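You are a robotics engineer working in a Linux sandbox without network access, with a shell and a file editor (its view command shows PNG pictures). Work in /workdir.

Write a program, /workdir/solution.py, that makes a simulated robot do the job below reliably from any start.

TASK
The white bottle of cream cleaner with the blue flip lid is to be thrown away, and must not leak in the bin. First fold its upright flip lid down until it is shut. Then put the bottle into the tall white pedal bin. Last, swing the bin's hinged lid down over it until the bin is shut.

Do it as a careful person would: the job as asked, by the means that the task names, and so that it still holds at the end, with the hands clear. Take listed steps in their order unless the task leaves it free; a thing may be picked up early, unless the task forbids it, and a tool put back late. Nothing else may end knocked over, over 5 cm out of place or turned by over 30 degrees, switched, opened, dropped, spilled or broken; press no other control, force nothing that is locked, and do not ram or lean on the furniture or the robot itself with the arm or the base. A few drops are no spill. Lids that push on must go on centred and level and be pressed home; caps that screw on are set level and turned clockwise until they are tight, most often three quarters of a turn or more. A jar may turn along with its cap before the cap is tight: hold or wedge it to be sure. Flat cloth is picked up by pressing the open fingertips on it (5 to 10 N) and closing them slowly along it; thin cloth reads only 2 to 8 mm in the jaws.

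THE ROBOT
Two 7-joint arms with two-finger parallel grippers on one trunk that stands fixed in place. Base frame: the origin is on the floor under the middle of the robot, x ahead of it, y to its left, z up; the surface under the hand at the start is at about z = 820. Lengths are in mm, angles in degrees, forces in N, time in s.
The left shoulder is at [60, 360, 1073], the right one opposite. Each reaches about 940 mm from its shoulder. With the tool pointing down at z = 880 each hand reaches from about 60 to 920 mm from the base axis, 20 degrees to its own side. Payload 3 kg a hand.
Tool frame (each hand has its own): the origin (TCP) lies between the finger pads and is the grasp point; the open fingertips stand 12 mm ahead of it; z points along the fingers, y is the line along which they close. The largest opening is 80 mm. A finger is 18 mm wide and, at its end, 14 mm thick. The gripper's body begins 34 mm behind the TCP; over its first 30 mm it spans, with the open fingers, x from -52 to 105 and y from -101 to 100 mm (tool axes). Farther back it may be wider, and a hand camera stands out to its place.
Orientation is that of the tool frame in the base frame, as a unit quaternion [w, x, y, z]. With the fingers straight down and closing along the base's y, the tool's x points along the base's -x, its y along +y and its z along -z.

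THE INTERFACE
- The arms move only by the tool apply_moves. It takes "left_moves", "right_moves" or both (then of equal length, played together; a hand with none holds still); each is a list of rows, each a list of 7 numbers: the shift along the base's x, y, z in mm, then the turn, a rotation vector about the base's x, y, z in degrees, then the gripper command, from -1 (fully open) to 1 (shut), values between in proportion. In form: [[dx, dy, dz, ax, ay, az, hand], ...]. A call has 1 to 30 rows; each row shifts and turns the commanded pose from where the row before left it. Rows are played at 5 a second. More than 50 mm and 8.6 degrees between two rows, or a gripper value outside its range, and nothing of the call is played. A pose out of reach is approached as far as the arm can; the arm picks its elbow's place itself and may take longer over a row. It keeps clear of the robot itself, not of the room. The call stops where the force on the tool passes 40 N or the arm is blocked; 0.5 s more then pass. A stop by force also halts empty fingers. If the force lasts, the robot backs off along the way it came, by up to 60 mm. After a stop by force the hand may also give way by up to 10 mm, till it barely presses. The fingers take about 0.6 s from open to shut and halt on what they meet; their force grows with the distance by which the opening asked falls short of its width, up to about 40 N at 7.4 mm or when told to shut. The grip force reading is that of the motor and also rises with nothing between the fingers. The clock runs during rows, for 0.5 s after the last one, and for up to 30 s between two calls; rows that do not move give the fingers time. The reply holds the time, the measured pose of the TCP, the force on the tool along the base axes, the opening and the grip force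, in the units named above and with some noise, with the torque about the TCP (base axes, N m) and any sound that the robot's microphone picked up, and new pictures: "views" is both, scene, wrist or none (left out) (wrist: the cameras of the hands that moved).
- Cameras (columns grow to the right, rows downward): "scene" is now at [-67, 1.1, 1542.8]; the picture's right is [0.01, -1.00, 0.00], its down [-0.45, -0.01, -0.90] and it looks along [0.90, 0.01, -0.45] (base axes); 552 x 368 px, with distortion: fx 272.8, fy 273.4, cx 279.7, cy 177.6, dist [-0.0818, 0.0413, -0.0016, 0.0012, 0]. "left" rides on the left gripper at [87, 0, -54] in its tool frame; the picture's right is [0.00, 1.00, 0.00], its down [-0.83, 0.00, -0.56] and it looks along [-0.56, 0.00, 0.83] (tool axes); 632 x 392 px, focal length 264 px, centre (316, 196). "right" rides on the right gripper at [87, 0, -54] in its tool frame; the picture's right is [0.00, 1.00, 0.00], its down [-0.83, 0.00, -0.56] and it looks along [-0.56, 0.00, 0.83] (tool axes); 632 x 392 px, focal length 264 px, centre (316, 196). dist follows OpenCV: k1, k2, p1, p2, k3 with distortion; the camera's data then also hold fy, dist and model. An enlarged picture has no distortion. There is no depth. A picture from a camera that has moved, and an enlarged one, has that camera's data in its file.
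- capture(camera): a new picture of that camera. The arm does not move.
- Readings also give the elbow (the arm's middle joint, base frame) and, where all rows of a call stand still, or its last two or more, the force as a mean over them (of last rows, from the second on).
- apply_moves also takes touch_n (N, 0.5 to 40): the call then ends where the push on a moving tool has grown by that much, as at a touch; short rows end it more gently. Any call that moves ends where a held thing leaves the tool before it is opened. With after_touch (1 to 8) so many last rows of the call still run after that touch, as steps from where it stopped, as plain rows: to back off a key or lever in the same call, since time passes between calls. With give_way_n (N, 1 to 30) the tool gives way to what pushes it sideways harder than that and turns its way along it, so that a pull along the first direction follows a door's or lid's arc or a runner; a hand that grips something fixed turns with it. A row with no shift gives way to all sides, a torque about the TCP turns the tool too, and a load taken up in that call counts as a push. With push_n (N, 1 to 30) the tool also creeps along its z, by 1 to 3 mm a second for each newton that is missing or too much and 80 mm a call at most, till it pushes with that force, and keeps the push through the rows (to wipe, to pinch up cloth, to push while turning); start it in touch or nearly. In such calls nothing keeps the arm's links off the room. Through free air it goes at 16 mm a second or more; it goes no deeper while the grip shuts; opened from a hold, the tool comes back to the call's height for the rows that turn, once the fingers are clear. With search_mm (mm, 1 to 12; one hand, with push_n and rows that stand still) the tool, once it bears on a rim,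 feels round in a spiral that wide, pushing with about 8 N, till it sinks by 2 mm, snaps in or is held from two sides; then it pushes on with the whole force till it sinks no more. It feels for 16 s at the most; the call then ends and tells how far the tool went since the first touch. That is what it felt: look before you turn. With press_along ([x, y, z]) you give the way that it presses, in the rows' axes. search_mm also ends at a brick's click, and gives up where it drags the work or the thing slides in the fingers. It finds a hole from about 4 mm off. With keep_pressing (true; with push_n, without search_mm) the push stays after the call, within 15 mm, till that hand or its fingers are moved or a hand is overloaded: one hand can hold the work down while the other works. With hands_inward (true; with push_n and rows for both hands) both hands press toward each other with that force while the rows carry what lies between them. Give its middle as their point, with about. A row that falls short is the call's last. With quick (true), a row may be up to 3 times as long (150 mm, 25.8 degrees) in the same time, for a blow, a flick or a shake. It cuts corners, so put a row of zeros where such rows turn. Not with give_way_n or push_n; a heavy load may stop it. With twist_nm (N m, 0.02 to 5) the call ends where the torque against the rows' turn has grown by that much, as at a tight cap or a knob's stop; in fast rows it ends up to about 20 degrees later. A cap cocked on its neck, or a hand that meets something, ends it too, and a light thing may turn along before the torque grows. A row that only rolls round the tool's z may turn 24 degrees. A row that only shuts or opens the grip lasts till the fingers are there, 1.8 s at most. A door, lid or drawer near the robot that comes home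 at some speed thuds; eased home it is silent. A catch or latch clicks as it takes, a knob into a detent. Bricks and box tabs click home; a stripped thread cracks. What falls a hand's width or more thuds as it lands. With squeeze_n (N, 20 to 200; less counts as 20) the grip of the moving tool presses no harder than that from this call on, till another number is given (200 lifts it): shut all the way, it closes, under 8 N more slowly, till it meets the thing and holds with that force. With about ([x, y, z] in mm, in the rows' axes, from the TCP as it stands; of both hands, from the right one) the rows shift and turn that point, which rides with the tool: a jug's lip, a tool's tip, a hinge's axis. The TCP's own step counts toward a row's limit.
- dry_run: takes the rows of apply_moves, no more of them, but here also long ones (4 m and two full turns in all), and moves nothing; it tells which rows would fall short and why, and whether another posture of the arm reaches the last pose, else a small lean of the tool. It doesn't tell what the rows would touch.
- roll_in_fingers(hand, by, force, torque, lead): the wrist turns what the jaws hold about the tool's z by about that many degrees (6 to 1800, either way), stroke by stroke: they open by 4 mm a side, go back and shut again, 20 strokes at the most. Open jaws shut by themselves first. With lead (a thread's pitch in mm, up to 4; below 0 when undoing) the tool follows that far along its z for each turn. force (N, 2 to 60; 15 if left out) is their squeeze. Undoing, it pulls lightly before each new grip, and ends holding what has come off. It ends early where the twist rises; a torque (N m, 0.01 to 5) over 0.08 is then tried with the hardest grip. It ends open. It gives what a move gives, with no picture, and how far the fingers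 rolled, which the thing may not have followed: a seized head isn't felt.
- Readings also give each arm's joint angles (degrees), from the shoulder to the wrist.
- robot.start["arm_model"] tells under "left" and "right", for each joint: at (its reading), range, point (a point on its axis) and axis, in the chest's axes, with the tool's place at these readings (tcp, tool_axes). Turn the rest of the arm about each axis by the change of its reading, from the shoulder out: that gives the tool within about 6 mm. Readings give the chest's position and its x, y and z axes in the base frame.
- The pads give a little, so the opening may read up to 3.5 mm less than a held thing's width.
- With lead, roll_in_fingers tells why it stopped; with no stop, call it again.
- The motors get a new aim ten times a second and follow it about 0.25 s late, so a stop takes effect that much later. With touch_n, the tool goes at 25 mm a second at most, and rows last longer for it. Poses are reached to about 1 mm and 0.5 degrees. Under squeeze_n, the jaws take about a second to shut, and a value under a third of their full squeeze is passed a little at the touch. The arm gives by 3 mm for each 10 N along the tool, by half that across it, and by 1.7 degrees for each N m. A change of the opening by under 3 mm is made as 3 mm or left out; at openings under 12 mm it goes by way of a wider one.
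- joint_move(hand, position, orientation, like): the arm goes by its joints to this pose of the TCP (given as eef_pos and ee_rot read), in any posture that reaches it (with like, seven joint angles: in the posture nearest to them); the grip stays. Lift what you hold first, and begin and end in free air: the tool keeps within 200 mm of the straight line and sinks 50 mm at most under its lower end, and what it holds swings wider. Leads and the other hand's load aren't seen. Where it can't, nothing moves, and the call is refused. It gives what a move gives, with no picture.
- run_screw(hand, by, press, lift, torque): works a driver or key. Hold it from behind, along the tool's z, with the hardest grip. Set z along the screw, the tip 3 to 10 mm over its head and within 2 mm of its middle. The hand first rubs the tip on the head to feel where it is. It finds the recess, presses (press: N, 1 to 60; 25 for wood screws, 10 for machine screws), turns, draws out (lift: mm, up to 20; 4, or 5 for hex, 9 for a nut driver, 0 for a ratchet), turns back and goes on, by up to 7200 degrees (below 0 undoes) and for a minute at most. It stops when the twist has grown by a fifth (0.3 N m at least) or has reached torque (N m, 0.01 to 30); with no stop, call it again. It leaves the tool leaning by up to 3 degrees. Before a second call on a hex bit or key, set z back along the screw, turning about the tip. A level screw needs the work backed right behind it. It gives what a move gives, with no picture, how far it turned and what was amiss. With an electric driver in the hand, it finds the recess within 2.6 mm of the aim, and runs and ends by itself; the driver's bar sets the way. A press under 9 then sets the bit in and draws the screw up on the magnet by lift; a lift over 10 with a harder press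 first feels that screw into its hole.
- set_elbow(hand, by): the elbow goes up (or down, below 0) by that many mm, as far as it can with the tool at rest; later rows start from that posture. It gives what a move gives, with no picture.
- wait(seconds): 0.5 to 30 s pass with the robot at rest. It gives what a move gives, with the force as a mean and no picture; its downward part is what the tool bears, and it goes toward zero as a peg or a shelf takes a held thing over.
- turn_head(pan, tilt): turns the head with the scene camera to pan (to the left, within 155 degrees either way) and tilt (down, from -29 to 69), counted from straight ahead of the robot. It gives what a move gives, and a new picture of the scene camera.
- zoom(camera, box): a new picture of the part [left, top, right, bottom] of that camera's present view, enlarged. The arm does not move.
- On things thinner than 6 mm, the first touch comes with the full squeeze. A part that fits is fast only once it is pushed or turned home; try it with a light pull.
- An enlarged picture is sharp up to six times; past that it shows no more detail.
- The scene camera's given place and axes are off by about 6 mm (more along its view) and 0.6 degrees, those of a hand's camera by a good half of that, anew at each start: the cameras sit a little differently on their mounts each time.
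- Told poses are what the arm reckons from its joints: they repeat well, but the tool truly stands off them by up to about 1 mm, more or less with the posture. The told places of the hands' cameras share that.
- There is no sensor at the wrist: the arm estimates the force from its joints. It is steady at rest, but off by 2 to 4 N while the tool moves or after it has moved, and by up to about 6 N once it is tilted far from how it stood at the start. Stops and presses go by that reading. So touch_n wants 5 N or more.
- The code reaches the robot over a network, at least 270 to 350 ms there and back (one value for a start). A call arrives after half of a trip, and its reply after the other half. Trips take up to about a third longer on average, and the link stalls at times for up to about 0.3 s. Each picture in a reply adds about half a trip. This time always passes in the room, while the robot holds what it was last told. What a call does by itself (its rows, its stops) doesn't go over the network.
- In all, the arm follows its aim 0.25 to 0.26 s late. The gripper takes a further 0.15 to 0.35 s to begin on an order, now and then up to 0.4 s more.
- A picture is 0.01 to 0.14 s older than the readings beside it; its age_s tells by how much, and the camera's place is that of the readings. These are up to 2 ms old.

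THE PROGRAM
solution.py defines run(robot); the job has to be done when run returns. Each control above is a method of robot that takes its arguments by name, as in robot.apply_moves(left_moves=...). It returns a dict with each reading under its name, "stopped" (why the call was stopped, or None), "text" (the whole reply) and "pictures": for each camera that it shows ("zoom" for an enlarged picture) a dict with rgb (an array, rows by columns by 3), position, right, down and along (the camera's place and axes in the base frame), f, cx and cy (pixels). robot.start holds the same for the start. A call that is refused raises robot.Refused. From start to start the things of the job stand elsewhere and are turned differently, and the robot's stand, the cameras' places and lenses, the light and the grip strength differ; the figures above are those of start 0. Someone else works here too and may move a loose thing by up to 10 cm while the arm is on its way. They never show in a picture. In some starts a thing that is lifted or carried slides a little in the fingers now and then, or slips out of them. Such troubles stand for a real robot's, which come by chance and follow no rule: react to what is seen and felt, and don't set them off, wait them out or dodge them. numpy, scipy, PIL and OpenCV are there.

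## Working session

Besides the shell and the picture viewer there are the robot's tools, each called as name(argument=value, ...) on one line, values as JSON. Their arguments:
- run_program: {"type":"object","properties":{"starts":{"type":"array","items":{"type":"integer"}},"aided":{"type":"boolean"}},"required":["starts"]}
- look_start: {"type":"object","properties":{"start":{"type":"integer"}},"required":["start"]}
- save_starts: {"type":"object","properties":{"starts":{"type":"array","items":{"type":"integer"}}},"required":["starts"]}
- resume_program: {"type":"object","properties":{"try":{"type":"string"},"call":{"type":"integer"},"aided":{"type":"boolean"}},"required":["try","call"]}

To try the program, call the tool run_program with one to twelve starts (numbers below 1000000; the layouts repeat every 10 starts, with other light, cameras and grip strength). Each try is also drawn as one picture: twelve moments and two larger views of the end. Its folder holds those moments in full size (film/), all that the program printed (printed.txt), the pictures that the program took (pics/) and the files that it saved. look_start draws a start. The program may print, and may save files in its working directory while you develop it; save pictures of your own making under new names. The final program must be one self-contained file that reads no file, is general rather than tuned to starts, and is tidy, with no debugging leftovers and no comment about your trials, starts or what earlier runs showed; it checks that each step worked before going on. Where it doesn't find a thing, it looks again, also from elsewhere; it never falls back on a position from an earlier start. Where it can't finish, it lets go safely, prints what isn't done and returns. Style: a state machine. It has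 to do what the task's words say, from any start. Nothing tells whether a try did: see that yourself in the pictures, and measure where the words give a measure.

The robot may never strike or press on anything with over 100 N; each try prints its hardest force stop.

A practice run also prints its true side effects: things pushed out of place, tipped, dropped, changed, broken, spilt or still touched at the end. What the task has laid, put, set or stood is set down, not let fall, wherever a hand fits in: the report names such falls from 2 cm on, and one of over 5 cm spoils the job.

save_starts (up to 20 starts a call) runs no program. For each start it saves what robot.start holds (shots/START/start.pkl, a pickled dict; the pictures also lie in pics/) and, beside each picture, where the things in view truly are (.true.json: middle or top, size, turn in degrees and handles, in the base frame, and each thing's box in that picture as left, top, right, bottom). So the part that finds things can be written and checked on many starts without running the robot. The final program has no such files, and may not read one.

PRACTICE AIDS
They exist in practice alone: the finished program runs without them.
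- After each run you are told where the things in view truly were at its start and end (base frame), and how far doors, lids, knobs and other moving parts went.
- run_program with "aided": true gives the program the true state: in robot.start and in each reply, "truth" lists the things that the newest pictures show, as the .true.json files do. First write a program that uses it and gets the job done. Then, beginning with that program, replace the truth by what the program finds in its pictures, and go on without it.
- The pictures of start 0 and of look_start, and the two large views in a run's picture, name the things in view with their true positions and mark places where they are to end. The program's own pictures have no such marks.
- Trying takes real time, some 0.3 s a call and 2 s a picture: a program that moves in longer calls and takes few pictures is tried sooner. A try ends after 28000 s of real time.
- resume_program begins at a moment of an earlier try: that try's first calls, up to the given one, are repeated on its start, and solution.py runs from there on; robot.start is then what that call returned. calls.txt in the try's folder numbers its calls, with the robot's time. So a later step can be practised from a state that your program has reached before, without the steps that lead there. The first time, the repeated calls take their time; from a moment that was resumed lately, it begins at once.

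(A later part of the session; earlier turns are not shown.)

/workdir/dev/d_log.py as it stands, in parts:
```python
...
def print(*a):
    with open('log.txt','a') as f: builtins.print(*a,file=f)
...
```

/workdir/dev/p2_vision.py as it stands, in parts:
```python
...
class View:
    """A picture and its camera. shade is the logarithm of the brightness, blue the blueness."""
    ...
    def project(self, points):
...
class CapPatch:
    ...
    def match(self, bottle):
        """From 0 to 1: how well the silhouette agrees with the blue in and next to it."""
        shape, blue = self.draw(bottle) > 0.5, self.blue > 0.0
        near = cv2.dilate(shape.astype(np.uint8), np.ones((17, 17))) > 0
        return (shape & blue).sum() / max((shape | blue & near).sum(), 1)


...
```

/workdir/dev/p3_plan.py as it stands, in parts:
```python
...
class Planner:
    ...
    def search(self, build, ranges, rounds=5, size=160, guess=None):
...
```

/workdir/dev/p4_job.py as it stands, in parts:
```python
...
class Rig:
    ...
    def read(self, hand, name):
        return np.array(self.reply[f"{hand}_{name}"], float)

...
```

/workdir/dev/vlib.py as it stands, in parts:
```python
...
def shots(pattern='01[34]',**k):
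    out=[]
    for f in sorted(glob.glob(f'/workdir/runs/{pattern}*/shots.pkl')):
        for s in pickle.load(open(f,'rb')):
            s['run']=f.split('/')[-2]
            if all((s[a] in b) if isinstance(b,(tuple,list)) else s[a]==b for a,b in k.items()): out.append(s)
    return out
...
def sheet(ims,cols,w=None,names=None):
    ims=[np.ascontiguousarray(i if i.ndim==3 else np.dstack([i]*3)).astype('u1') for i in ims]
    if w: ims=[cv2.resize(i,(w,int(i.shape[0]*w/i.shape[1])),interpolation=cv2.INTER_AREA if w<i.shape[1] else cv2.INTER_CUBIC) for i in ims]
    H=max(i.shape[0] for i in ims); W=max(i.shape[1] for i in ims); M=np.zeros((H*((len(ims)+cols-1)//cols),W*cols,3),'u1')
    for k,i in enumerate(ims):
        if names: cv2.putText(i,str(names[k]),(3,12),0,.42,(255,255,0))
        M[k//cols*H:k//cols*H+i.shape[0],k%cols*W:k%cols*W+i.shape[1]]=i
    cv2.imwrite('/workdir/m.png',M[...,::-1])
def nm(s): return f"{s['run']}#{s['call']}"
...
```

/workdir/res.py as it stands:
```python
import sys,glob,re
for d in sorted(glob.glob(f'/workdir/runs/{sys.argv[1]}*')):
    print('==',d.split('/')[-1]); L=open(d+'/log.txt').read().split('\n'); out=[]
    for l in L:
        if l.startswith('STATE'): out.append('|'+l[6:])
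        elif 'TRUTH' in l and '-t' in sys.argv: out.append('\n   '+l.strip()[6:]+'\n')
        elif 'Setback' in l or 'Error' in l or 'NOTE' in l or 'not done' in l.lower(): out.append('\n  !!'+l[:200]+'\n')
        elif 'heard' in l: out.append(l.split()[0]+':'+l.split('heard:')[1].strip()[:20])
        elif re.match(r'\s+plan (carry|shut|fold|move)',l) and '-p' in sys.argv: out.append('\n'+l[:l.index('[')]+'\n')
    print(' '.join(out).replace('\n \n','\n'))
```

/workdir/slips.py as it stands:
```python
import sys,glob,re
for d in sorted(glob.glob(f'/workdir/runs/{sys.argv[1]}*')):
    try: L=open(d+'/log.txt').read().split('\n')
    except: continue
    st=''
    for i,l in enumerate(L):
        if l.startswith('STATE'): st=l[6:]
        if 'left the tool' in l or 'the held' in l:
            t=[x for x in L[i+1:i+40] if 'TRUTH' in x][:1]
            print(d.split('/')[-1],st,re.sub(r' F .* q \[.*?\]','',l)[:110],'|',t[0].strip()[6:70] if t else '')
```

run_program(starts=[210,211,212,213,214,215,216,217,218,219,220,221], aided=true)

```text
start 210: the program ran to its end; ended at 146 s after 50 calls; force stops 0; side effects: none; picture: runs/029_start210/film.png
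truly, at the start (base frame, mm): cream cleaner flip lid middle [629.0, -266.0, 1046.0], turned to 100.0 degrees (shut 0.0, open 150.0); cream cleaner middle [621.0, -292.0, 923.0], turned -17.0 degrees; pedal bin middle [684.0, 177.0, 992.0], turned 5.0 degrees; pedal bin lid middle [671.0, 324.0, 1294.0], turned to 94.0 degrees (shut 0.0, open 94.0)
truly, at the end (base frame, mm): cream cleaner flip lid middle [696.0, 174.0, 1054.0], turned to -0.0 degrees (shut 0.0, open 150.0); cream cleaner middle [696.0, 174.0, 947.0], turned 44.0 degrees; pedal bin middle [684.0, 177.0, 992.0], turned 5.0 degrees; pedal bin lid middle [684.0, 176.0, 1183.0], turned to -0.0 degrees (shut 0.0, open 94.0)
truly, parts that move: cream cleaner flip lid turns from 0 (shut) to 150 (open) degrees: 100 at the start, -0 to 100 on the way, -0 at the end; pedal bin lid turns from 0 (shut) to 94 (open) degrees: 94 at the start, -0 to 94 on the way, -0 at the end; pedal turns from 0 (shut) to 6 (open) degrees: -0 at the start, -0 to -0 on the way, -0 at the end; kitchen scale tare button slides from 0 (shut) to 2 (open) mm: -0 at the start, -0 to -0 on the way, -0 at the end; top drawer of the left unit slides from 0 (shut) to 635 (open) mm: 0 at the start, 0 to 0 on the way, 0 at the end; rice cooker heat dial turns from 210 (shut) to 0 (open) degrees: 210 at the start, 210 to 210 on the way, 210 at the end

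start 211: the program ran to its end; ended at 260 s after 89 calls; force stops 0; side effects: none; picture: runs/029_start211/film.png
truly, at the start (base frame, mm): cream cleaner flip lid middle [744.0, -149.0, 1046.0], turned to 100.0 degrees (shut 0.0, open 150.0); cream cleaner middle [718.0, -158.0, 923.0], turned -72.0 degrees; pedal bin middle [742.0, 44.0, 992.0], turned -176.0 degrees; pedal bin lid middle [752.0, -104.0, 1294.0], turned to 94.0 degrees (shut 0.0, open 94.0)
truly, at the end (base frame, mm): cream cleaner flip lid middle [760.0, 59.0, 1054.0], turned to -0.0 degrees (shut 0.0, open 150.0); cream cleaner middle [761.0, 59.0, 947.0], turned -69.0 degrees; pedal bin middle [742.0, 44.0, 992.0], turned -176.0 degrees; pedal bin lid middle [742.0, 45.0, 1183.0], turned to -0.0 degrees (shut 0.0, open 94.0)
truly, parts that move: cream cleaner flip lid turns from 0 (shut) to 150 (open) degrees: 100 at the start, -0 to 100 on the way, -0 at the end; pedal bin lid turns from 0 (shut) to 94 (open) degrees: 94 at the start, -0 to 94 on the way, -0 at the end; kitchen scale tare button slides from 0 (shut) to 2 (open) mm: -0 at the start, -0 to -0 on the way, -0 at the end; pedal turns from 0 (shut) to 6 (open) degrees: -0 at the start, -0 to -0 on the way, -0 at the end; top drawer of the left unit slides from 0 (shut) to 635 (open) mm: 0 at the start, 0 to 0 on the way, 0 at the end; rice cooker heat dial turns from 210 (shut) to 0 (open) degrees: 210 at the start, 210 to 210 on the way, 210 at the end

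start 212: the program ran to its end; ended at 159 s after 105 calls; force stops 0; side effects: none; picture: runs/029_start212/film.png
truly, at the start (base frame, mm): cream cleaner flip lid middle [420.0, -313.0, 1046.0], turned to 100.0 degrees (shut 0.0, open 150.0); cream cleaner middle [429.0, -287.0, 923.0], turned 161.0 degrees; pedal bin middle [500.0, 140.0, 992.0], turned -90.0 degrees; pedal bin lid middle [648.0, 140.0, 1294.0], turned to 94.0 degrees (shut 0.0, open 94.0); spice jar middle [875.0, 253.0, 1620.0], turned -82.0 degrees; kettle lid middle [881.0, 545.0, 1035.0], turned to -0.0 degrees (shut 0.0, open 82.0)
truly, at the end (base frame, mm): cream cleaner flip lid middle [742.0, -92.0, 877.0], turned to 0.0 degrees (shut 0.0, open 150.0); cream cleaner middle [635.0, -79.0, 877.0], turned -95.0 degrees; pedal bin middle [500.0, 140.0, 992.0], turned -90.0 degrees; pedal bin lid middle [648.0, 140.0, 1294.0], turned to 94.0 degrees (shut 0.0, open 94.0); measuring jug middle [400.0, 505.0, 892.0], turned -90.0 degrees
truly, parts that move: cream cleaner flip lid turns from 0 (shut) to 150 (open) degrees: 100 at the start, -0 to 100 on the way, 0 at the end; pedal bin lid turns from 0 (shut) to 94 (open) degrees: 94 at the start, 94 to 94 on the way, 94 at the end; kettle lid turns from 0 (shut) to 82 (open) degrees: -0 at the start, -0 to -0 on the way, -0 at the end; kitchen scale tare button slides from 0 (shut) to 2 (open) mm: -0 at the start, -0 to -0 on the way, -0 at the end; top drawer of the left unit slides from 0 (shut) to 635 (open) mm: 0 at the start, 0 to 0 on the way, 0 at the end

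start 213: the program ran to its end; ended at 113 s after 42 calls; force stops 0; side effects: none; picture: runs/029_start213/film.png
truly, at the start (base frame, mm): cream cleaner flip lid middle [472.0, -211.0, 1046.0], turned to 100.0 degrees (shut 0.0, open 150.0); cream cleaner middle [491.0, -191.0, 923.0], turned 137.0 degrees; pedal bin middle [500.0, 190.0, 992.0], turned -90.0 degrees; pedal bin lid middle [648.0, 190.0, 1294.0], turned to 94.0 degrees (shut 0.0, open 94.0); saucepan lid middle [632.0, -550.0, 935.0], turned 0.0 degrees; spice jar middle [875.0, 303.0, 1620.0], turned -82.0 degrees; rice cooker lid middle [883.0, 250.0, 1035.0], turned -90.0 degrees; spice jar middle [871.0, 240.0, 1620.0], turned -99.0 degrees
truly, at the end (base frame, mm): cream cleaner flip lid middle [502.0, 205.0, 1054.0], turned to -0.0 degrees (shut 0.0, open 150.0); cream cleaner middle [502.0, 204.0, 947.0], turned -152.0 degrees; pedal bin middle [500.0, 190.0, 992.0], turned -90.0 degrees; pedal bin lid middle [499.0, 190.0, 1183.0], turned to -0.0 degrees (shut 0.0, open 94.0); measuring jug middle [400.0, 555.0, 892.0], turned -90.0 degrees
truly, parts that move: cream cleaner flip lid turns from 0 (shut) to 150 (open) degrees: 100 at the start, -0 to 100 on the way, -0 at the end; pedal bin lid turns from 0 (shut) to 94 (open) degrees: 94 at the start, -0 to 94 on the way, -0 at the end; kitchen scale tare button slides from 0 (shut) to 2 (open) mm: -0 at the start, -0 to -0 on the way, -0 at the end; top drawer of the left unit slides from 0 (shut) to 635 (open) mm: 0 at the start, 0 to 0 on the way, 0 at the end; pedal turns from 0 (shut) to 6 (open) degrees: -0 at the start, -0 to -0 on the way, -0 at the end; rice cooker heat dial turns from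 210 (shut) to 0 (open) degrees: 210 at the start, 210 to 210 on the way, 210 at the end

start 214: the program ran to its end; ended at 175 s after 53 calls; force stops 0; side effects: none; picture: runs/029_start214/film.png
truly, at the start (base frame, mm): cream cleaner flip lid middle [716.0, -317.0, 1046.0], turned to 100.0 degrees (shut 0.0, open 150.0); cream cleaner middle [727.0, -292.0, 923.0], turned 156.0 degrees; pedal bin middle [670.0, 237.0, 992.0], turned -96.0 degrees; pedal bin lid middle [817.0, 221.0, 1294.0], turned to 94.0 degrees (shut 0.0, open 94.0)
truly, at the end (base frame, mm): cream cleaner flip lid middle [677.0, 229.0, 1054.0], turned to -0.0 degrees (shut 0.0, open 150.0); cream cleaner middle [677.0, 228.0, 947.0], turned -164.0 degrees; pedal bin middle [670.0, 237.0, 992.0], turned -96.0 degrees; pedal bin lid middle [669.0, 237.0, 1183.0], turned to -0.0 degrees (shut 0.0, open 94.0)
truly, parts that move: cream cleaner flip lid turns from 0 (shut) to 150 (open) degrees: 100 at the start, -0 to 100 on the way, -0 at the end; pedal bin lid turns from 0 (shut) to 94 (open) degrees: 94 at the start, -0 to 94 on the way, -0 at the end; kitchen scale tare button slides from 0 (shut) to 2 (open) mm: -0 at the start, -0 to -0 on the way, -0 at the end; top drawer of the left unit slides from 0 (shut) to 635 (open) mm: 0 at the start, 0 to 0 on the way, 0 at the end; pedal turns from 0 (shut) to 6 (open) degrees: -0 at the start, -0 to -0 on the way, -0 at the end; rice cooker heat dial turns from 210 (shut) to 0 (open) degrees: 210 at the start, 210 to 210 on the way, 210 at the end

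start 215: the program ran to its end; ended at 158 s after 46 calls; force stops 0; side effects: none; picture: runs/029_start215/film.png
truly, at the start (base frame, mm): cream cleaner flip lid middle [495.0, -189.0, 1046.0], turned to 100.0 degrees (shut 0.0, open 150.0); cream cleaner middle [519.0, -177.0, 923.0], turned 116.0 degrees; pedal bin middle [700.0, 190.0, 992.0], turned -90.0 degrees; pedal bin lid middle [848.0, 190.0, 1294.0], turned to 94.0 degrees (shut 0.0, open 94.0)
truly, at the end (base frame, mm): cream cleaner flip lid middle [708.0, 181.0, 1054.0], turned to -0.0 degrees (shut 0.0, open 150.0); cream cleaner middle [707.0, 181.0, 947.0], turned 60.0 degrees; pedal bin middle [700.0, 190.0, 992.0], turned -90.0 degrees; pedal bin lid middle [699.0, 190.0, 1183.0], turned to -0.0 degrees (shut 0.0, open 94.0)
truly, parts that move: cream cleaner flip lid turns from 0 (shut) to 150 (open) degrees: 100 at the start, -0 to 100 on the way, -0 at the end; pedal bin lid turns from 0 (shut) to 94 (open) degrees: 94 at the start, -0 to 94 on the way, -0 at the end; kitchen scale tare button slides from 0 (shut) to 2 (open) mm: -0 at the start, -0 to -0 on the way, -0 at the end; pedal turns from 0 (shut) to 6 (open) degrees: -0 at the start, -0 to -0 on the way, -0 at the end; rice cooker heat dial turns from 210 (shut) to 0 (open) degrees: 210 at the start, 210 to 210 on the way, 210 at the end

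start 216: the program ran to its end; ended at 110 s after 40 calls; force stops 0; side effects: none; picture: runs/029_start216/film.png
truly, at the start (base frame, mm): cream cleaner flip lid middle [717.0, -219.0, 1046.0], turned to 100.0 degrees (shut 0.0, open 150.0); cream cleaner middle [696.0, -202.0, 923.0], turned -129.0 degrees; pedal bin middle [680.0, 86.0, 992.0], turned -11.0 degrees; pedal bin lid middle [707.0, 231.0, 1294.0], turned to 94.0 degrees (shut 0.0, open 94.0)
truly, at the end (base frame, mm): cream cleaner flip lid middle [689.0, 104.0, 1054.0], turned to -0.0 degrees (shut 0.0, open 150.0); cream cleaner middle [689.0, 105.0, 947.0], turned -50.0 degrees; pedal bin middle [680.0, 86.0, 992.0], turned -11.0 degrees; pedal bin lid middle [680.0, 85.0, 1183.0], turned to -0.0 degrees (shut 0.0, open 94.0)
truly, parts that move: cream cleaner flip lid turns from 0 (shut) to 150 (open) degrees: 100 at the start, -0 to 100 on the way, -0 at the end; pedal bin lid turns from 0 (shut) to 94 (open) degrees: 94 at the start, -0 to 94 on the way, -0 at the end; pedal turns from 0 (shut) to 6 (open) degrees: -0 at the start, -0 to -0 on the way, -0 at the end; kitchen scale tare button slides from 0 (shut) to 2 (open) mm: -0 at the start, -0 to -0 on the way, -0 at the end; top drawer of the left unit slides from 0 (shut) to 635 (open) mm: 0 at the start, 0 to 0 on the way, 0 at the end; rice cooker heat dial turns from 210 (shut) to 0 (open) degrees: 210 at the start, 210 to 210 on the way, 210 at the end

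start 217: the program ran to its end; ended at 116 s after 41 calls; force stops 0; side effects: none; picture: runs/029_start217/film.png
truly, at the start (base frame, mm): cream cleaner flip lid middle [459.0, -282.0, 1046.0], turned to 100.0 degrees (shut 0.0, open 150.0); cream cleaner middle [476.0, -260.0, 923.0], turned 142.0 degrees; pedal bin middle [484.0, 119.0, 992.0], turned 176.0 degrees; pedal bin lid middle [475.0, -29.0, 1294.0], turned to 94.0 degrees (shut 0.0, open 94.0)
truly, at the end (base frame, mm): cream cleaner flip lid middle [489.0, 121.0, 1054.0], turned to -0.0 degrees (shut 0.0, open 150.0); cream cleaner middle [489.0, 121.0, 947.0], turned 72.0 degrees; pedal bin middle [484.0, 119.0, 992.0], turned 176.0 degrees; pedal bin lid middle [484.0, 120.0, 1183.0], turned to -0.0 degrees (shut 0.0, open 94.0)
truly, parts that move: cream cleaner flip lid turns from 0 (shut) to 150 (open) degrees: 100 at the start, -0 to 100 on the way, -0 at the end; pedal bin lid turns from 0 (shut) to 94 (open) degrees: 94 at the start, -0 to 94 on the way, -0 at the end; kitchen scale tare button slides from 0 (shut) to 2 (open) mm: -0 at the start, -0 to -0 on the way, -0 at the end; top drawer of the left unit slides from 0 (shut) to 635 (open) mm: 0 at the start, 0 to 0 on the way, 0 at the end; pedal turns from 0 (shut) to 6 (open) degrees: -0 at the start, -0 to -0 on the way, -0 at the end; rice cooker heat dial turns from 210 (shut) to 0 (open) degrees: 210 at the start, 210 to 210 on the way, 210 at the end

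start 218: the program ran to its end; ended at 165 s after 68 calls; force stops 0; side effects: none; picture: runs/029_start218/film.png
truly, at the start (base frame, mm): cream cleaner flip lid middle [396.0, -29.0, 1046.0], turned to 100.0 degrees (shut 0.0, open 150.0); cream cleaner middle [413.0, -51.0, 923.0], turned 38.0 degrees; pedal bin middle [550.0, 140.0, 992.0], turned -90.0 degrees; pedal bin lid middle [698.0, 140.0, 1294.0], turned to 94.0 degrees (shut 0.0, open 94.0)
truly, at the end (base frame, mm): cream cleaner flip lid middle [560.0, 143.0, 1054.0], turned to -0.0 degrees (shut 0.0, open 150.0); cream cleaner middle [560.0, 143.0, 947.0], turned -41.0 degrees; pedal bin middle [550.0, 140.0, 992.0], turned -90.0 degrees; pedal bin lid middle [549.0, 140.0, 1183.0], turned to -0.0 degrees (shut 0.0, open 94.0); measuring jug middle [450.0, 505.0, 892.0], turned -90.0 degrees
truly, parts that move: cream cleaner flip lid turns from 0 (shut) to 150 (open) degrees: 100 at the start, -0 to 100 on the way, -0 at the end; pedal bin lid turns from 0 (shut) to 94 (open) degrees: 94 at the start, -0 to 94 on the way, -0 at the end; pedal turns from 0 (shut) to 6 (open) degrees: -0 at the start, -0 to -0 on the way, -0 at the end; kitchen scale tare button slides from 0 (shut) to 2 (open) mm: -0 at the start, -0 to -0 on the way, -0 at the end; rice cooker heat dial turns from 210 (shut) to 0 (open) degrees: 210 at the start, 210 to 210 on the way, 210 at the end

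start 219: the program ran to its end; ended at 165 s after 103 calls; force stops 0; side effects: none; picture: runs/029_start219/film.png
truly, at the start (base frame, mm): cream cleaner flip lid middle [467.0, -176.0, 1046.0], turned to 100.0 degrees (shut 0.0, open 150.0); cream cleaner middle [492.0, -186.0, 923.0], turned 69.0 degrees; pedal bin middle [600.0, 140.0, 992.0], turned -90.0 degrees; pedal bin lid middle [748.0, 140.0, 1294.0], turned to 94.0 degrees (shut 0.0, open 94.0)
truly, at the end (base frame, mm): cream cleaner flip lid middle [725.0, 15.0, 863.0], turned to -0.0 degrees (shut 0.0, open 150.0); cream cleaner middle [623.0, -20.0, 856.0], turned 108.0 degrees; pedal bin middle [600.0, 140.0, 992.0], turned -90.0 degrees; pedal bin lid middle [748.0, 140.0, 1294.0], turned to 94.0 degrees (shut 0.0, open 94.0)
truly, parts that move: cream cleaner flip lid turns from 0 (shut) to 150 (open) degrees: 100 at the start, -0 to 100 on the way, -0 at the end; pedal bin lid turns from 0 (shut) to 94 (open) degrees: 94 at the start, 94 to 94 on the way, 94 at the end; kitchen scale tare button slides from 0 (shut) to 2 (open) mm: -0 at the start, -0 to -0 on the way, -0 at the end; pedal turns from 0 (shut) to 6 (open) degrees: -0 at the start, -0 to -0 on the way, -0 at the end

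start 220: the program ran to its end; ended at 220 s after 149 calls; force stops 0; side effects: none; picture: runs/029_start220/film.png
truly, at the start (base frame, mm): cream cleaner flip lid middle [629.0, -266.0, 1046.0], turned to 100.0 degrees (shut 0.0, open 150.0); cream cleaner middle [621.0, -292.0, 923.0], turned -17.0 degrees; pedal bin middle [684.0, 177.0, 992.0], turned 5.0 degrees; pedal bin lid middle [671.0, 324.0, 1294.0], turned to 94.0 degrees (shut 0.0, open 94.0)
truly, at the end (base frame, mm): cream cleaner flip lid middle [566.0, -14.0, 843.0], turned to 0.0 degrees (shut 0.0, open 150.0); cream cleaner middle [615.0, -110.0, 843.0], turned 27.0 degrees; pedal bin middle [684.0, 177.0, 992.0], turned 5.0 degrees; pedal bin lid middle [671.0, 324.0, 1294.0], turned to 94.0 degrees (shut 0.0, open 94.0)
truly, parts that move: cream cleaner flip lid turns from 0 (shut) to 150 (open) degrees: 100 at the start, -0 to 100 on the way, 0 at the end; pedal bin lid turns from 0 (shut) to 94 (open) degrees: 94 at the start, 94 to 94 on the way, 94 at the end; pedal turns from 0 (shut) to 6 (open) degrees: -0 at the start, -0 to -0 on the way, -0 at the end; kitchen scale tare button slides from 0 (shut) to 2 (open) mm: -0 at the start, -0 to -0 on the way, -0 at the end; top drawer of the left unit slides from 0 (shut) to 635 (open) mm: 0 at the start, 0 to 0 on the way, 0 at the end

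start 221: the program ran to its end; ended at 175 s after 53 calls; force stops 0; side effects: none; picture: runs/029_start221/film.png
truly, at the start (base frame, mm): cream cleaner flip lid middle [744.0, -149.0, 1046.0], turned to 100.0 degrees (shut 0.0, open 150.0); cream cleaner middle [718.0, -158.0, 923.0], turned -72.0 degrees; pedal bin middle [742.0, 44.0, 992.0], turned -176.0 degrees; pedal bin lid middle [752.0, -104.0, 1294.0], turned to 94.0 degrees (shut 0.0, open 94.0)
truly, at the end (base frame, mm): cream cleaner flip lid middle [754.0, 56.0, 1054.0], turned to -0.0 degrees (shut 0.0, open 150.0); cream cleaner middle [754.0, 56.0, 947.0], turned 171.0 degrees; pedal bin middle [742.0, 44.0, 992.0], turned -176.0 degrees; pedal bin lid middle [742.0, 45.0, 1183.0], turned to -0.0 degrees (shut 0.0, open 94.0)
truly, parts that move: cream cleaner flip lid turns from 0 (shut) to 150 (open) degrees: 100 at the start, -0 to 100 on the way, -0 at the end; pedal bin lid turns from 0 (shut) to 94 (open) degrees: 94 at the start, -0 to 94 on the way, -0 at the end; kitchen scale tare button slides from 0 (shut) to 2 (open) mm: -0 at the start, -0 to -0 on the way, -0 at the end; pedal turns from 0 (shut) to 6 (open) degrees: -0 at the start, -0 to -0 on the way, -0 at the end; top drawer of the left unit slides from 0 (shut) to 635 (open) mm: 0 at the start, 0 to 0 on the way, 0 at the end
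```

```bash
cd /workdir; python3 slips.py 029; python3 res.py 029 | cut -c1-300 | awk '/^==/{n=0} {n++; if(n<7) print}'
```

```text
029_start211 put_in_bin   #36 [102.6] right 30r p [ 749.9 -243.2 1114.2] stopped in row 4 (right hand): the held thing left the tool;  | bottle [755.0, -243.0, 924.0] tilt 2 flip -0.0 bin [742.0, 44.0]
029_start212 put_in_bin   #26 [55.6] right 27r p [ 455.3   35.9 1393.4] stopped in row 14 (right hand): the held thing left the tool;  | bottle [620.0, -72.0, 878.0] tilt 91 flip 0.0 bin [500.0, 140.0]
029_start218 put_in_bin   #26 [53.5] right 28r p [ 413.2  -51.4 1160.1] stopped in row 4 (right hand): the held thing left the tool; t | bottle [412.0, -51.0, 923.0] tilt 0 flip -0.0 bin [550.0, 140.0]
029_start219 put_in_bin   #26 [54.2] right 30r p [ 500.5  -65.  1344.1] stopped in row 10 (right hand): the held thing left the tool;  | bottle [618.0, -29.0, 858.0] tilt 82 flip 0.0 bin [600.0, 140.0]
== 029_start210
|draw_back |find_bin |look_into_bin |find_bottle |fold_flip_lid #16:click |choose_hand |move_bottle |put_in_bin |look_into_bin |shut_bin |find_bin
== 029_start211
|draw_back |find_bin |look_into_bin |find_bottle |fold_flip_lid #16:click |choose_hand |move_bottle |put_in_bin 
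  !!Setback in put_in_bin: the bottle slipped out
 |get_clear |find_bin |look_into_bin |find_bottle |fold_flip_lid |choose_hand |move_bottle |put_in_bin |look_into_bin |shut_bin #85:thud |find_bin
== 029_start212
|draw_back |find_bin |look_into_bin |find_bottle |fold_flip_lid #16:click |choose_hand |put_in_bin #26:thud 
  !!Setback in put_in_bin: the bottle slipped out
 |get_clear |find_bin |look_into_bin |find_bottle 
  !!Setback in find_bottle: the bottle is not in sight
 |get_clear |find_bin |look_into_bin |find_bottle 
== 029_start213
|draw_back |find_bin |look_into_bin |find_bottle |fold_flip_lid #16:click |choose_hand |put_in_bin |look_into_bin |shut_bin |find_bin
== 029_start214
|draw_back |find_bin |look_into_bin |find_bottle |fold_flip_lid #16:click |choose_hand |move_bottle |put_in_bin |look_into_bin |shut_bin #49:thud |find_bin
== 029_start215
|draw_back |find_bin |look_into_bin |find_bottle |fold_flip_lid #16:click |choose_hand |put_in_bin |look_into_bin |shut_bin 
  !!Setback in shut_bin: no hand can reach
 |get_clear |find_bin |look_into_bin |shut_bin |find_bin
== 029_start216
|draw_back |find_bin |look_into_bin |find_bottle |fold_flip_lid #16:click |choose_hand |put_in_bin |look_into_bin |shut_bin |find_bin
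== 029_start217
|draw_back |find_bin |look_into_bin |find_bottle |fold_flip_lid #16:click |choose_hand |put_in_bin |look_into_bin |shut_bin |find_bin
== 029_start218
|draw_back |find_bin |look_into_bin |find_bottle |fold_flip_lid #16:click |choose_hand |put_in_bin 
  !!Setback in put_in_bin: the bottle slipped out
 |get_clear |find_bin |look_into_bin |find_bottle |fold_flip_lid |choose_hand |put_in_bin |look_into_bin |shut_bin #65:thud |find_bin
== 029_start219
|draw_back |find_bin |look_into_bin |find_bottle |fold_flip_lid #16:click |choose_hand |put_in_bin #26:click, thud 
  !!Setback in put_in_bin: the bottle slipped out
 |get_clear |find_bin |look_into_bin |find_bottle 
  !!Setback in find_bottle: the bottle is not in sight
 |get_clear |find_bin |look_into_bin |find_bottle 
== 029_start220
|draw_back |find_bin |look_into_bin |find_bottle |fold_flip_lid #16:click |choose_hand |move_bottle 
  !!Setback in move_bottle: the bottle isn't where it was
 |get_clear |find_bin |look_into_bin |find_bottle 
  !!Setback in find_bottle: the bottle is not in sight
 |get_clear |find_bin |look_into_bin |find_bottle 
== 029_start221
|draw_back |find_bin |look_into_bin |find_bottle |fold_flip_lid #16:click |choose_hand |move_bottle |put_in_bin |look_into_bin |shut_bin #49:thud |find_bin
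```

```bash
cd /workdir; grep -n "" runs/029_start220/log.txt | sed -n '30,62p' | cut -c1-230; echo; grep -B12 -A3 "left the tool" runs/029_start212/log.txt | cut -c1-250;  grep -B12 -A3 "left the tool" runs/029_start219/log.txt | cut -c1-250
```

```text
30:  #15 [31.1] right 13r p [ 620.8 -293.1 1061.1] F [-0.4, 1.4, 1.4] w 0.0 30.1 q [4, 4, 3, 116, 0, 61, 6] 
31:        TRUTH bottle [621.0, -292.0, 923.0] tilt 0 flip 20.0 bin [684.0, 177.0] 5.0 lid 94.0
32:  #16 [34.3] right 12r p [ 620.5 -296.8 1047.5] F [0.9, 2.8, 8.4] w 0.0 29.9 q [4, 4, 2, 117, 0, 59, 6]  heard: click
33:        TRUTH bottle [621.0, -292.0, 923.0] tilt 0 flip -0.0 bin [684.0, 177.0] 5.0 lid 94.0
34:  #17 [35.7] right 3r p [ 620.  -298.  1133.8] F [0.9, 2.6, -0.6] w 0.0 30.4 q [4, 1, 2, 108, 0, 71, 6] 
35:  #18 [37.5] right 1r p [ 620.  -297.8 1133.5] F [0.9, 2.6, -0.3] w 79.9 0.0 q [4, 1, 2, 108, 0, 71, 6] 
36:  #19 capture {'camera': 'right'}
37:    EST [ 621.4 -292.   820. ] 253 0 | [684.4 176.5 820. ] 95.0 94.0
38:STATE choose_hand
39:    plan carry right cost 80.1 fault 6.7 t 5.7 start:150 reach:49 lift:56 over:12 lower:-3 leave:5 [0, 0, 53, 16, 21, -28, -33, 25, 205, 211, 26, 64, 12, 105, 20, 55, 8, -5, 3, -4, 1] q [4, -7, -3, 123, 14, 55, -59]
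40:    plan carry left cost 81.9 fault 116.1 t 6.1 start:100 reach:38 lift:69 over:22 lower:5 leave:5 [0, 0, -51, 16, 20, -157, 31, 99, 165, 230, 31, -49, 6, 95, 41, -65, 2, 25, 0, 4, 4] q [46, 61, 15, 22, -14, 82, 1]
41:    plan carry left cost 15.7 fault 0.0 t 5.3 start:53 reach:48 lift:68 over:23 lower:11 leave:11 [16, 175, -72, 11, 121, -26, 55, 87, 239, 156, 39, -41, 4, 37, 29, -48, -3, -1, 0, 2, 0] q [36, 28, 2, 75, 6, 68, -36]
42:    EST [ 621.4 -292.   820. ] 253 0 | [684.4 176.5 820. ] 95.0 94.0
43:STATE move_bottle
44:    plan move_over right cost 2.6 fault 0.0 t 0.8 start:153 reach:48 lift:62 lower:48 leave:74 [38, 0, 70] q [4, 1, 3, 110, 0, 69, -31]
45:  #20 [58.1] right 6r p [ 621.  -291.5 1119.3] F [-0.9, 1.0, 2.8] w 79.9 0.1 q [4, 1, 3, 110, 0, 69, -31] 
46:  #21 capture {'camera': 'right'}
47:    plan move_over right cost 1.8 fault 0.0 t 0.9 start:153 reach:48 lift:62 lower:48 leave:74 [38, 0, 70] q [4, 1, 3, 110, 0, 69, -31]
48:  #22 [61.4] right 5r p [ 621.2 -291.4 1015.2] F [-0.4, -0.8, 0.2] w 79.9 0.0 q [4, 6, 3, 119, 0, 54, -31] 
49:  #23 [63.2] right 1r p [ 621.3 -291.5 1015.4] F [0.7, -1.5, 0.5] w 39.4 41.2 q [4, 6, 3, 119, 0, 54, -31] 
50:  #24 [66.2] right 11r p [ 637.8 -116.8 1025.3] F [-2.4, 0.4, 1.7] w 39.4 41.1 q [10, 17, 14, 104, -5, 61, -82] 
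51:        TRUTH bottle [649.0, -165.0, 924.0] tilt 22 flip 0.0 bin [684.0, 177.0] 5.0 lid 94.0
52:  #25 [67.7] right 7r p [ 637.4 -117.1 1025.3] F [-0.8, 2.7, 2.8] w 39.4 41.0 q [10, 16, 14, 104, -5, 61, -82] stopped in row 3 (right hand): the force on the tool changed by as much as was a
53:        TRUTH bottle [648.0, -165.0, 924.0] tilt 22 flip -0.0 bin [684.0, 177.0] 5.0 lid 94.0
54:  #26 [69.3] right 1r p [ 638.2 -117.2 1025.3] F [0.5, 1.5, 3.2] w 79.2 0.0 q [10, 16, 14, 104, -5, 60, -82] 
55:        TRUTH bottle [615.0, -110.0, 843.0] tilt 90 flip 0.0 bin [684.0, 177.0] 5.0 lid 94.0
56:  #27 [70.9] right 4r p [ 638.4 -118.  1119.4] F [-0.6, 2.7, -1.1] w 79.2 0.1 q [9, 12, 15, 96, -3, 72, -84] 
57:  #28 capture {'camera': 'right'}
58:    EST [ 637.8 -117.5  820. ] 323 0 | [684.4 176.5 820. ] 95.0 94.0
59:Setback in move_bottle: the bottle isn't where it was
60:STATE get_clear
61:  #29 [76.0] right 17r p [ 299.8 -430.6 1299.3] F [0.0, 0.6, -0.3] w 79.2 0.1 q [-17, -51, 1, 127, 0, 103, -17] 
62:    EST [ 637.8 -117.5  820. ] 323 0 | [684.4 176.5 820. ] 95.0 94.0

STATE choose_hand
    plan carry right cost 8.4 fault 0.0 t 5.4 start:153 reach:48 lift:74 over:23 lower:11 leave:11 [0, 0, 36, 1, 240, 4, 25, 62, 249, 150, 45, 42, 3, 83, 25, 35, 2, 8, 0, 6, 0] q [12, -33, -1, 144, 0, 69, -24]
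    EST [ 429.3 -287.2  820. ] 70 0 | [499.6 139.2 820. ] 0.5 94.0
STATE put_in_bin
  #20 [44.4] right 6r p [ 429.6 -288.3 1118.7] F [0.1, -1.0, 1.7] w 79.9 0.2 q [12, -33, -1, 144, 0, 69, -25] 
  #21 capture {'camera': 'right'}
    plan carry right cost 7.5 fault 0.0 t 2.0 start:153 reach:48 lift:74 over:23 lower:11 leave:11 [0, 0, 35, 0, 240, 8, 25, 64, 247, 150, 45, 42, 3, 83, 25, 35, 2, 8, 0, 6, 0] q [12, -33, 0, 143, 0, 69, -24]
  #22 [48.1] right 1r p [ 430.6 -287.3 1118.3] F [0.5, -1.3, 0.9] w 79.9 0.1 q [12, -32, 0, 143, 0, 69, -24] 
  #23 capture {'camera': 'scene'}
  #24 [50.4] right 5r p [ 430.6 -287.3 1013.3] F [-0.2, 0.2, 0.2] w 79.9 0.0 q [12, -26, -1, 154, 0, 52, -24] 
  #25 [52.0] right 1r p [ 430.4 -287.2 1013.2] F [-0.9, 0.4, 0.4] w 39.6 22.7 q [12, -26, 0, 154, 0, 52, -24] 
        TRUTH bottle [429.0, -288.0, 923.0] tilt 0 flip -0.0 bin [500.0, 140.0] -90.0 lid 94.0
  #26 [55.6] right 27r p [ 455.3   35.9 1393.4] F [-0.5, -0.9, 1.2] w 0.0 16.4 q [27, 11, 23, 56, -5, 110, 6] stopped in row 14 (right hand): the held thing left the tool; the commanded pose heard: thud
        TRUTH bottle [620.0, -72.0, 878.0] tilt 91 flip 0.0 bin [500.0, 140.0] -90.0 lid 94.0
    EST [ 429.5 -287.1  820. ] 70 0 | [499.6 139.2 820. ] 0.5 94.0
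Setback in put_in_bin: the bottle slipped out
    EST [ 491.7 -186.6  820. ] 338 0 | [600.8 139.6 820. ] 0.0 94.0
STATE choose_hand
    plan carry right cost 8.9 fault 0.0 t 5.1 start:122 reach:48 lift:75 over:24 lower:10 leave:10 [0, 0, -3, 7, 159, -5, 9, 8, 243, 199, 33, 48, 8, 100, 34, 56, 7, 12, 0, 3, 0] q [4, -23, 18, 136, 5, 59, 22]
    EST [ 491.7 -186.6  820. ] 338 0 | [600.8 139.6 820. ] 0.0 94.0
STATE put_in_bin
  #20 [43.9] right 1r p [ 478.  -185.8 1120.1] F [-0.3, 2.5, -1.6] w 79.6 0.0 q [4, -23, 18, 136, 4, 60, 22] 
  #21 capture {'camera': 'right'}
    plan carry right cost 7.9 fault 0.0 t 1.8 start:123 reach:48 lift:76 over:23 lower:11 leave:11 [0, 0, -2, 7, 165, -7, 22, 13, 243, 199, 33, 47, 7, 107, 34, 56, 7, 10, 0, 3, 0] q [4, -23, 18, 136, 5, 59, 21]
  #22 [47.5] right 1r p [ 477.3 -186.  1119.9] F [0.4, 2.5, -1.6] w 79.6 0.0 q [4, -24, 18, 136, 5, 60, 21] 
  #23 capture {'camera': 'scene'}
  #24 [50.0] right 5r p [ 490.  -185.8 1015.7] F [0.9, 3.6, -2.4] w 79.6 0.0 q [3, -14, 20, 144, 2, 43, 24] 
  #25 [51.6] right 1r p [ 490.4 -186.3 1015.7] F [2.1, 3.2, -2.5] w 39.4 41.7 q [3, -14, 20, 144, 2, 43, 24] 
  #26 [54.2] right 30r p [ 500.5  -65.  1344.1] F [-0.6, 1.5, -2.9] w 0.0 32.6 q [11, -10, 20, 93, 4, 84, -3] stopped in row 10 (right hand): the held thing left the tool; the commanded pose heard: click, thud
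        TRUTH bottle [618.0, -29.0, 858.0] tilt 82 flip 0.0 bin [600.0, 140.0] -90.0 lid 94.0
    EST [ 491.1 -186.5  820. ] 338 0 | [600.8 139.6 820. ] 0.0 94.0
Setback in put_in_bin: the bottle slipped out
```

```bash
cd /workdir/dev; cat > e24.py <<'E'
exec(open('/workdir/dev/vlib.py').read())
ims=[];names=[]
for r in ('029_start212','029_start219','029_start220','021_start39'):
    S=[s for s in shots(r) if s['truth']['cream cleaner']['tilt']>45]
    a=[s for s in S if s['state']=='find_bottle' and not s['zoom']][0]; v=View(a['pic']); c=v.project(np.array(a['truth']['cream cleaner']['centre'])).astype(int)
    ims.append(cv2.resize(v.rgb[c[1]-49:c[1]+49,c[0]-79:c[0]+79],(632,392),interpolation=cv2.INTER_CUBIC)); names.append(nm(a))
    b=[s for s in S if s['cam']!='scene'][0]; ims.append(b['pic']['rgb']); names.append(nm(b))
    print(r,a['truth']['cream cleaner'],a['truth']['cream cleaner flip lid'])
sheet(ims,2,names=names)
E
python3 e24.py
```

```text
029_start212 {'name': 'cream cleaner', 'centre': [635.0, -79.0, 877.0], 'size': [80.0, 46.0, 205.0], 'yaw': -95.0, 'tilt': 90, 'foot_top_z': [835.0, 920.0]} {'name': 'cream cleaner flip lid', 'centre': [742.0, -92.0, 877.0], 'handles': [[741.0, -71.0, 879.0]], 'moves': 'turns', 'axis': [0.01, 0.11, -0.99], 'pivot': [735.0, -112.0, 875.0], 'now': 0.0, 'shut_open': [0.0, 150.0]}
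029_start219 {'name': 'cream cleaner', 'centre': [623.0, -20.0, 856.0], 'size': [80.0, 46.0, 205.0], 'yaw': 108.0, 'tilt': 86, 'foot_top_z': [810.0, 902.0]} {'name': 'cream cleaner flip lid', 'centre': [725.0, 15.0, 863.0], 'handles': [[726.0, 5.0, 843.0]], 'moves': 'turns', 'axis': [0.27, -0.84, 0.47], 'pivot': [717.0, 23.0, 880.0], 'now': -0.0, 'shut_open': [0.0, 150.0]}
029_start220 {'name': 'cream cleaner', 'centre': [615.0, -110.0, 843.0], 'size': [80.0, 46.0, 205.0], 'yaw': 27.0, 'tilt': 90, 'foot_top_z': [818.0, 867.0]} {'name': 'cream cleaner flip lid', 'centre': [566.0, -14.0, 843.0], 'handles': [[568.0, -17.0, 864.0]], 'moves': 'turns', 'axis': [-0.89, -0.45, 0.04], 'pivot': [567.0, -18.0, 822.0], 'now': 0.0, 'shut_open': [0.0, 150.0]}
021_start39 {'name': 'cream cleaner', 'centre': [378.0, 113.0, 843.0], 'size': [80.0, 46.0, 205.0], 'yaw': -170.0, 'tilt': 90, 'foot_top_z': [818.0, 867.0]} {'name': 'cream cleaner flip lid', 'centre': [359.0, 219.0, 842.0], 'handles': [[360.0, 215.0, 820.0]], 'moves': 'turns', 'axis': [0.98, 0.18, 0.04], 'pivot': [359.0, 215.0, 862.0], 'now': -0.0, 'shut_open': [0.0, 150.0]}
```

View /workdir/m.png

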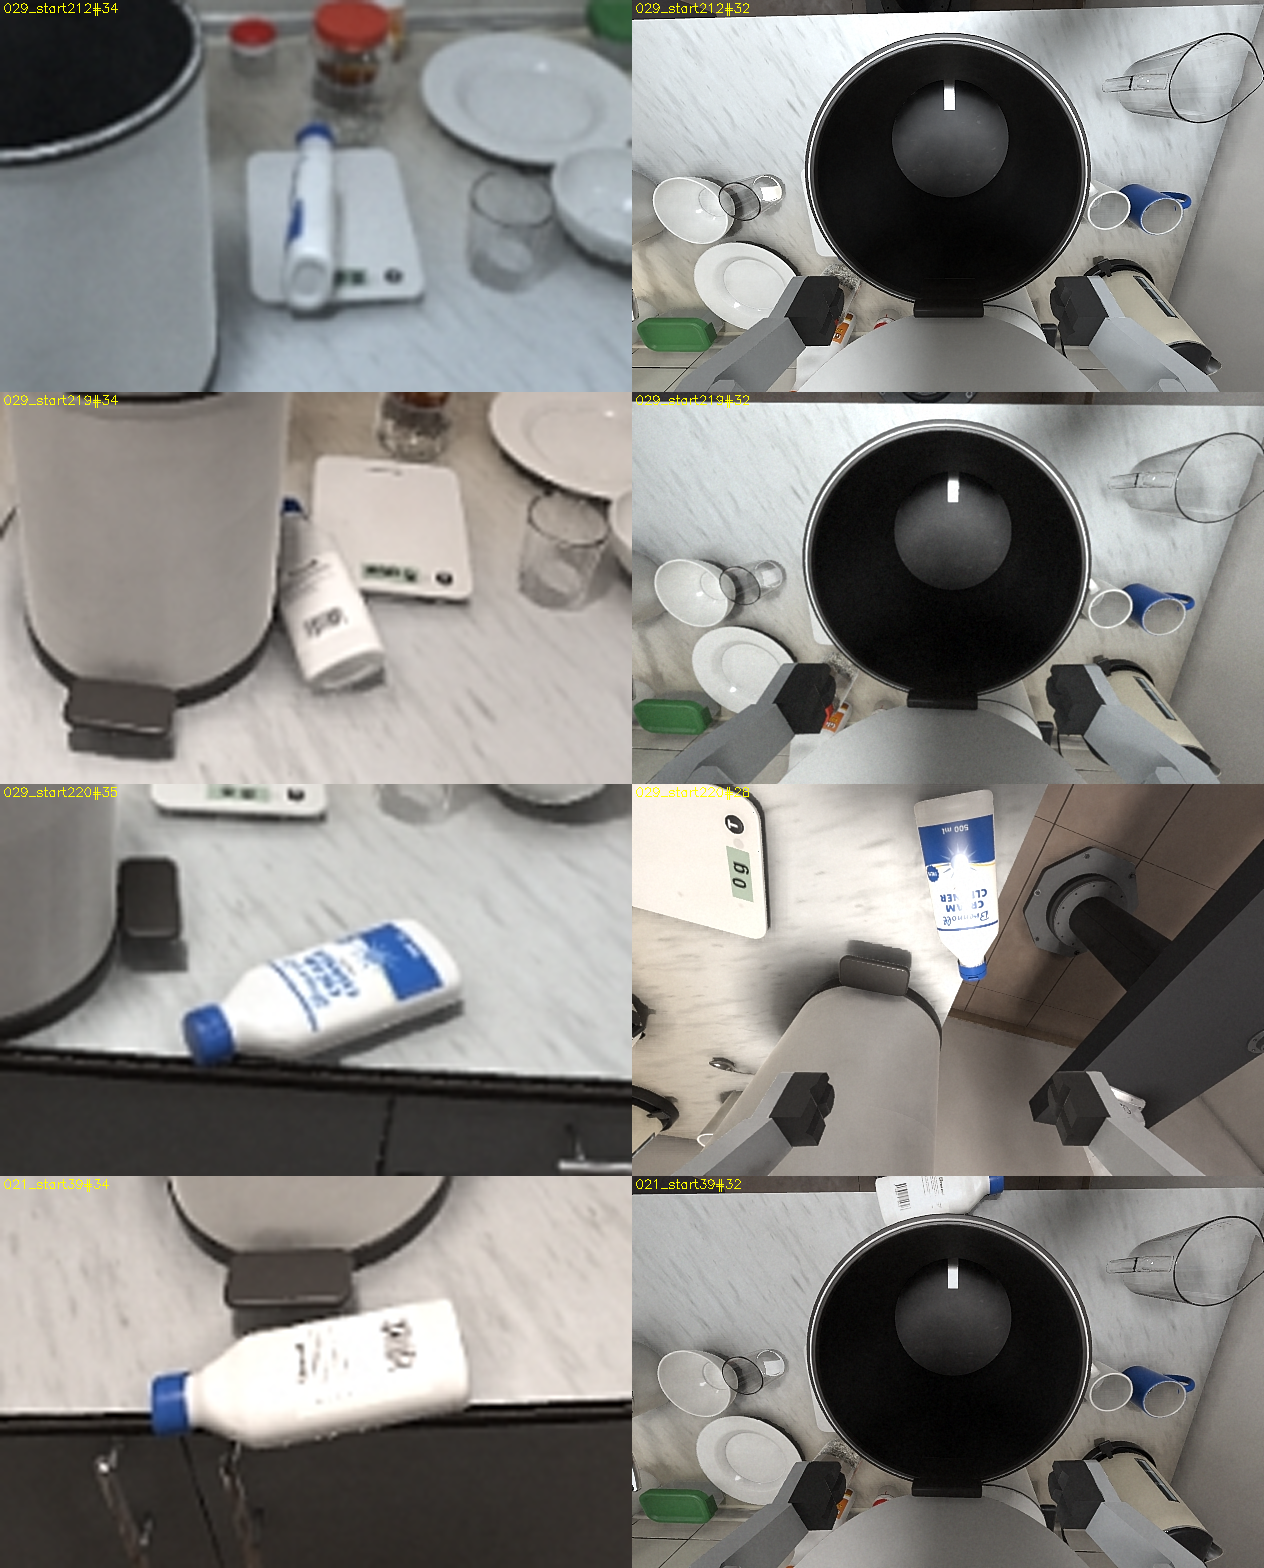

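```bash
cd /workdir
python3 - <<'E'
import glob,re
for d in sorted(glob.glob('/workdir/runs/0[12]*')):
    try: L=open(d+'/log.txt').read().split('\n')
    except: continue
    st=''; last=None; out=[]
    for l in L:
        if l.startswith('STATE'): st=l[6:]
        m=re.match(r'\s+#\d+ \[.*?\] \w+ (\d+)r p \[(.*?)\].* w ([\d.]+) ([\d.]+)',l)
        if m: last=(list(map(float,m[2].split())),float(m[3]),float(m[4]))
        m=re.search(r'TRUTH bottle \[(.*?)\] tilt (\d+)',l)
        if m and last and st in('put_in_bin','move_bottle') and 30<last[1]<45:
            c=list(map(float,m[1].split(','))); out.append(f"{st[:4]} dz {last[0][2]-c[2]-92:.0f} t{m[2]}")
    if out and any(abs(int(o.split()[2]))>3 or int(o.split('t')[-1])>2 for o in out): print(d[-12:],out)
E
```

```text
s/014_start1 ['move dz 0 t0', 'move dz 0 t0', 'put_ dz 0 t8', 'put_ dz 0 t0', 'put_ dz 0 t0']
s/014_start4 ['move dz 12 t12', 'move dz 14 t8']
/018_start31 ['move dz 2 t1', 'move dz 2 t1', 'put_ dz 1 t0', 'put_ dz 0 t8', 'put_ dz 2 t0', 'put_ dz 1 t0']
/021_start33 ['put_ dz 0 t3', 'put_ dz 0 t1', 'put_ dz 0 t1']
/021_start36 ['put_ dz 2 t3', 'put_ dz 1 t1', 'put_ dz 2 t1']
/026_start41 ['move dz 16 t5', 'move dz 16 t5']
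029_start211 ['move dz 1 t0', 'move dz 1 t1', 'move dz 2 t1', 'put_ dz 0 t0', 'move dz 1 t0', 'move dz 1 t0', 'put_ dz 1 t7', 'put_ dz 1 t0', 'put_ dz 1 t0']
029_start220 ['move dz 9 t22', 'move dz 9 t22']
029_start221 ['move dz 2 t0', 'move dz 1 t0', 'put_ dz 2 t7', 'put_ dz 2 t2', 'put_ dz 2 t2']
```

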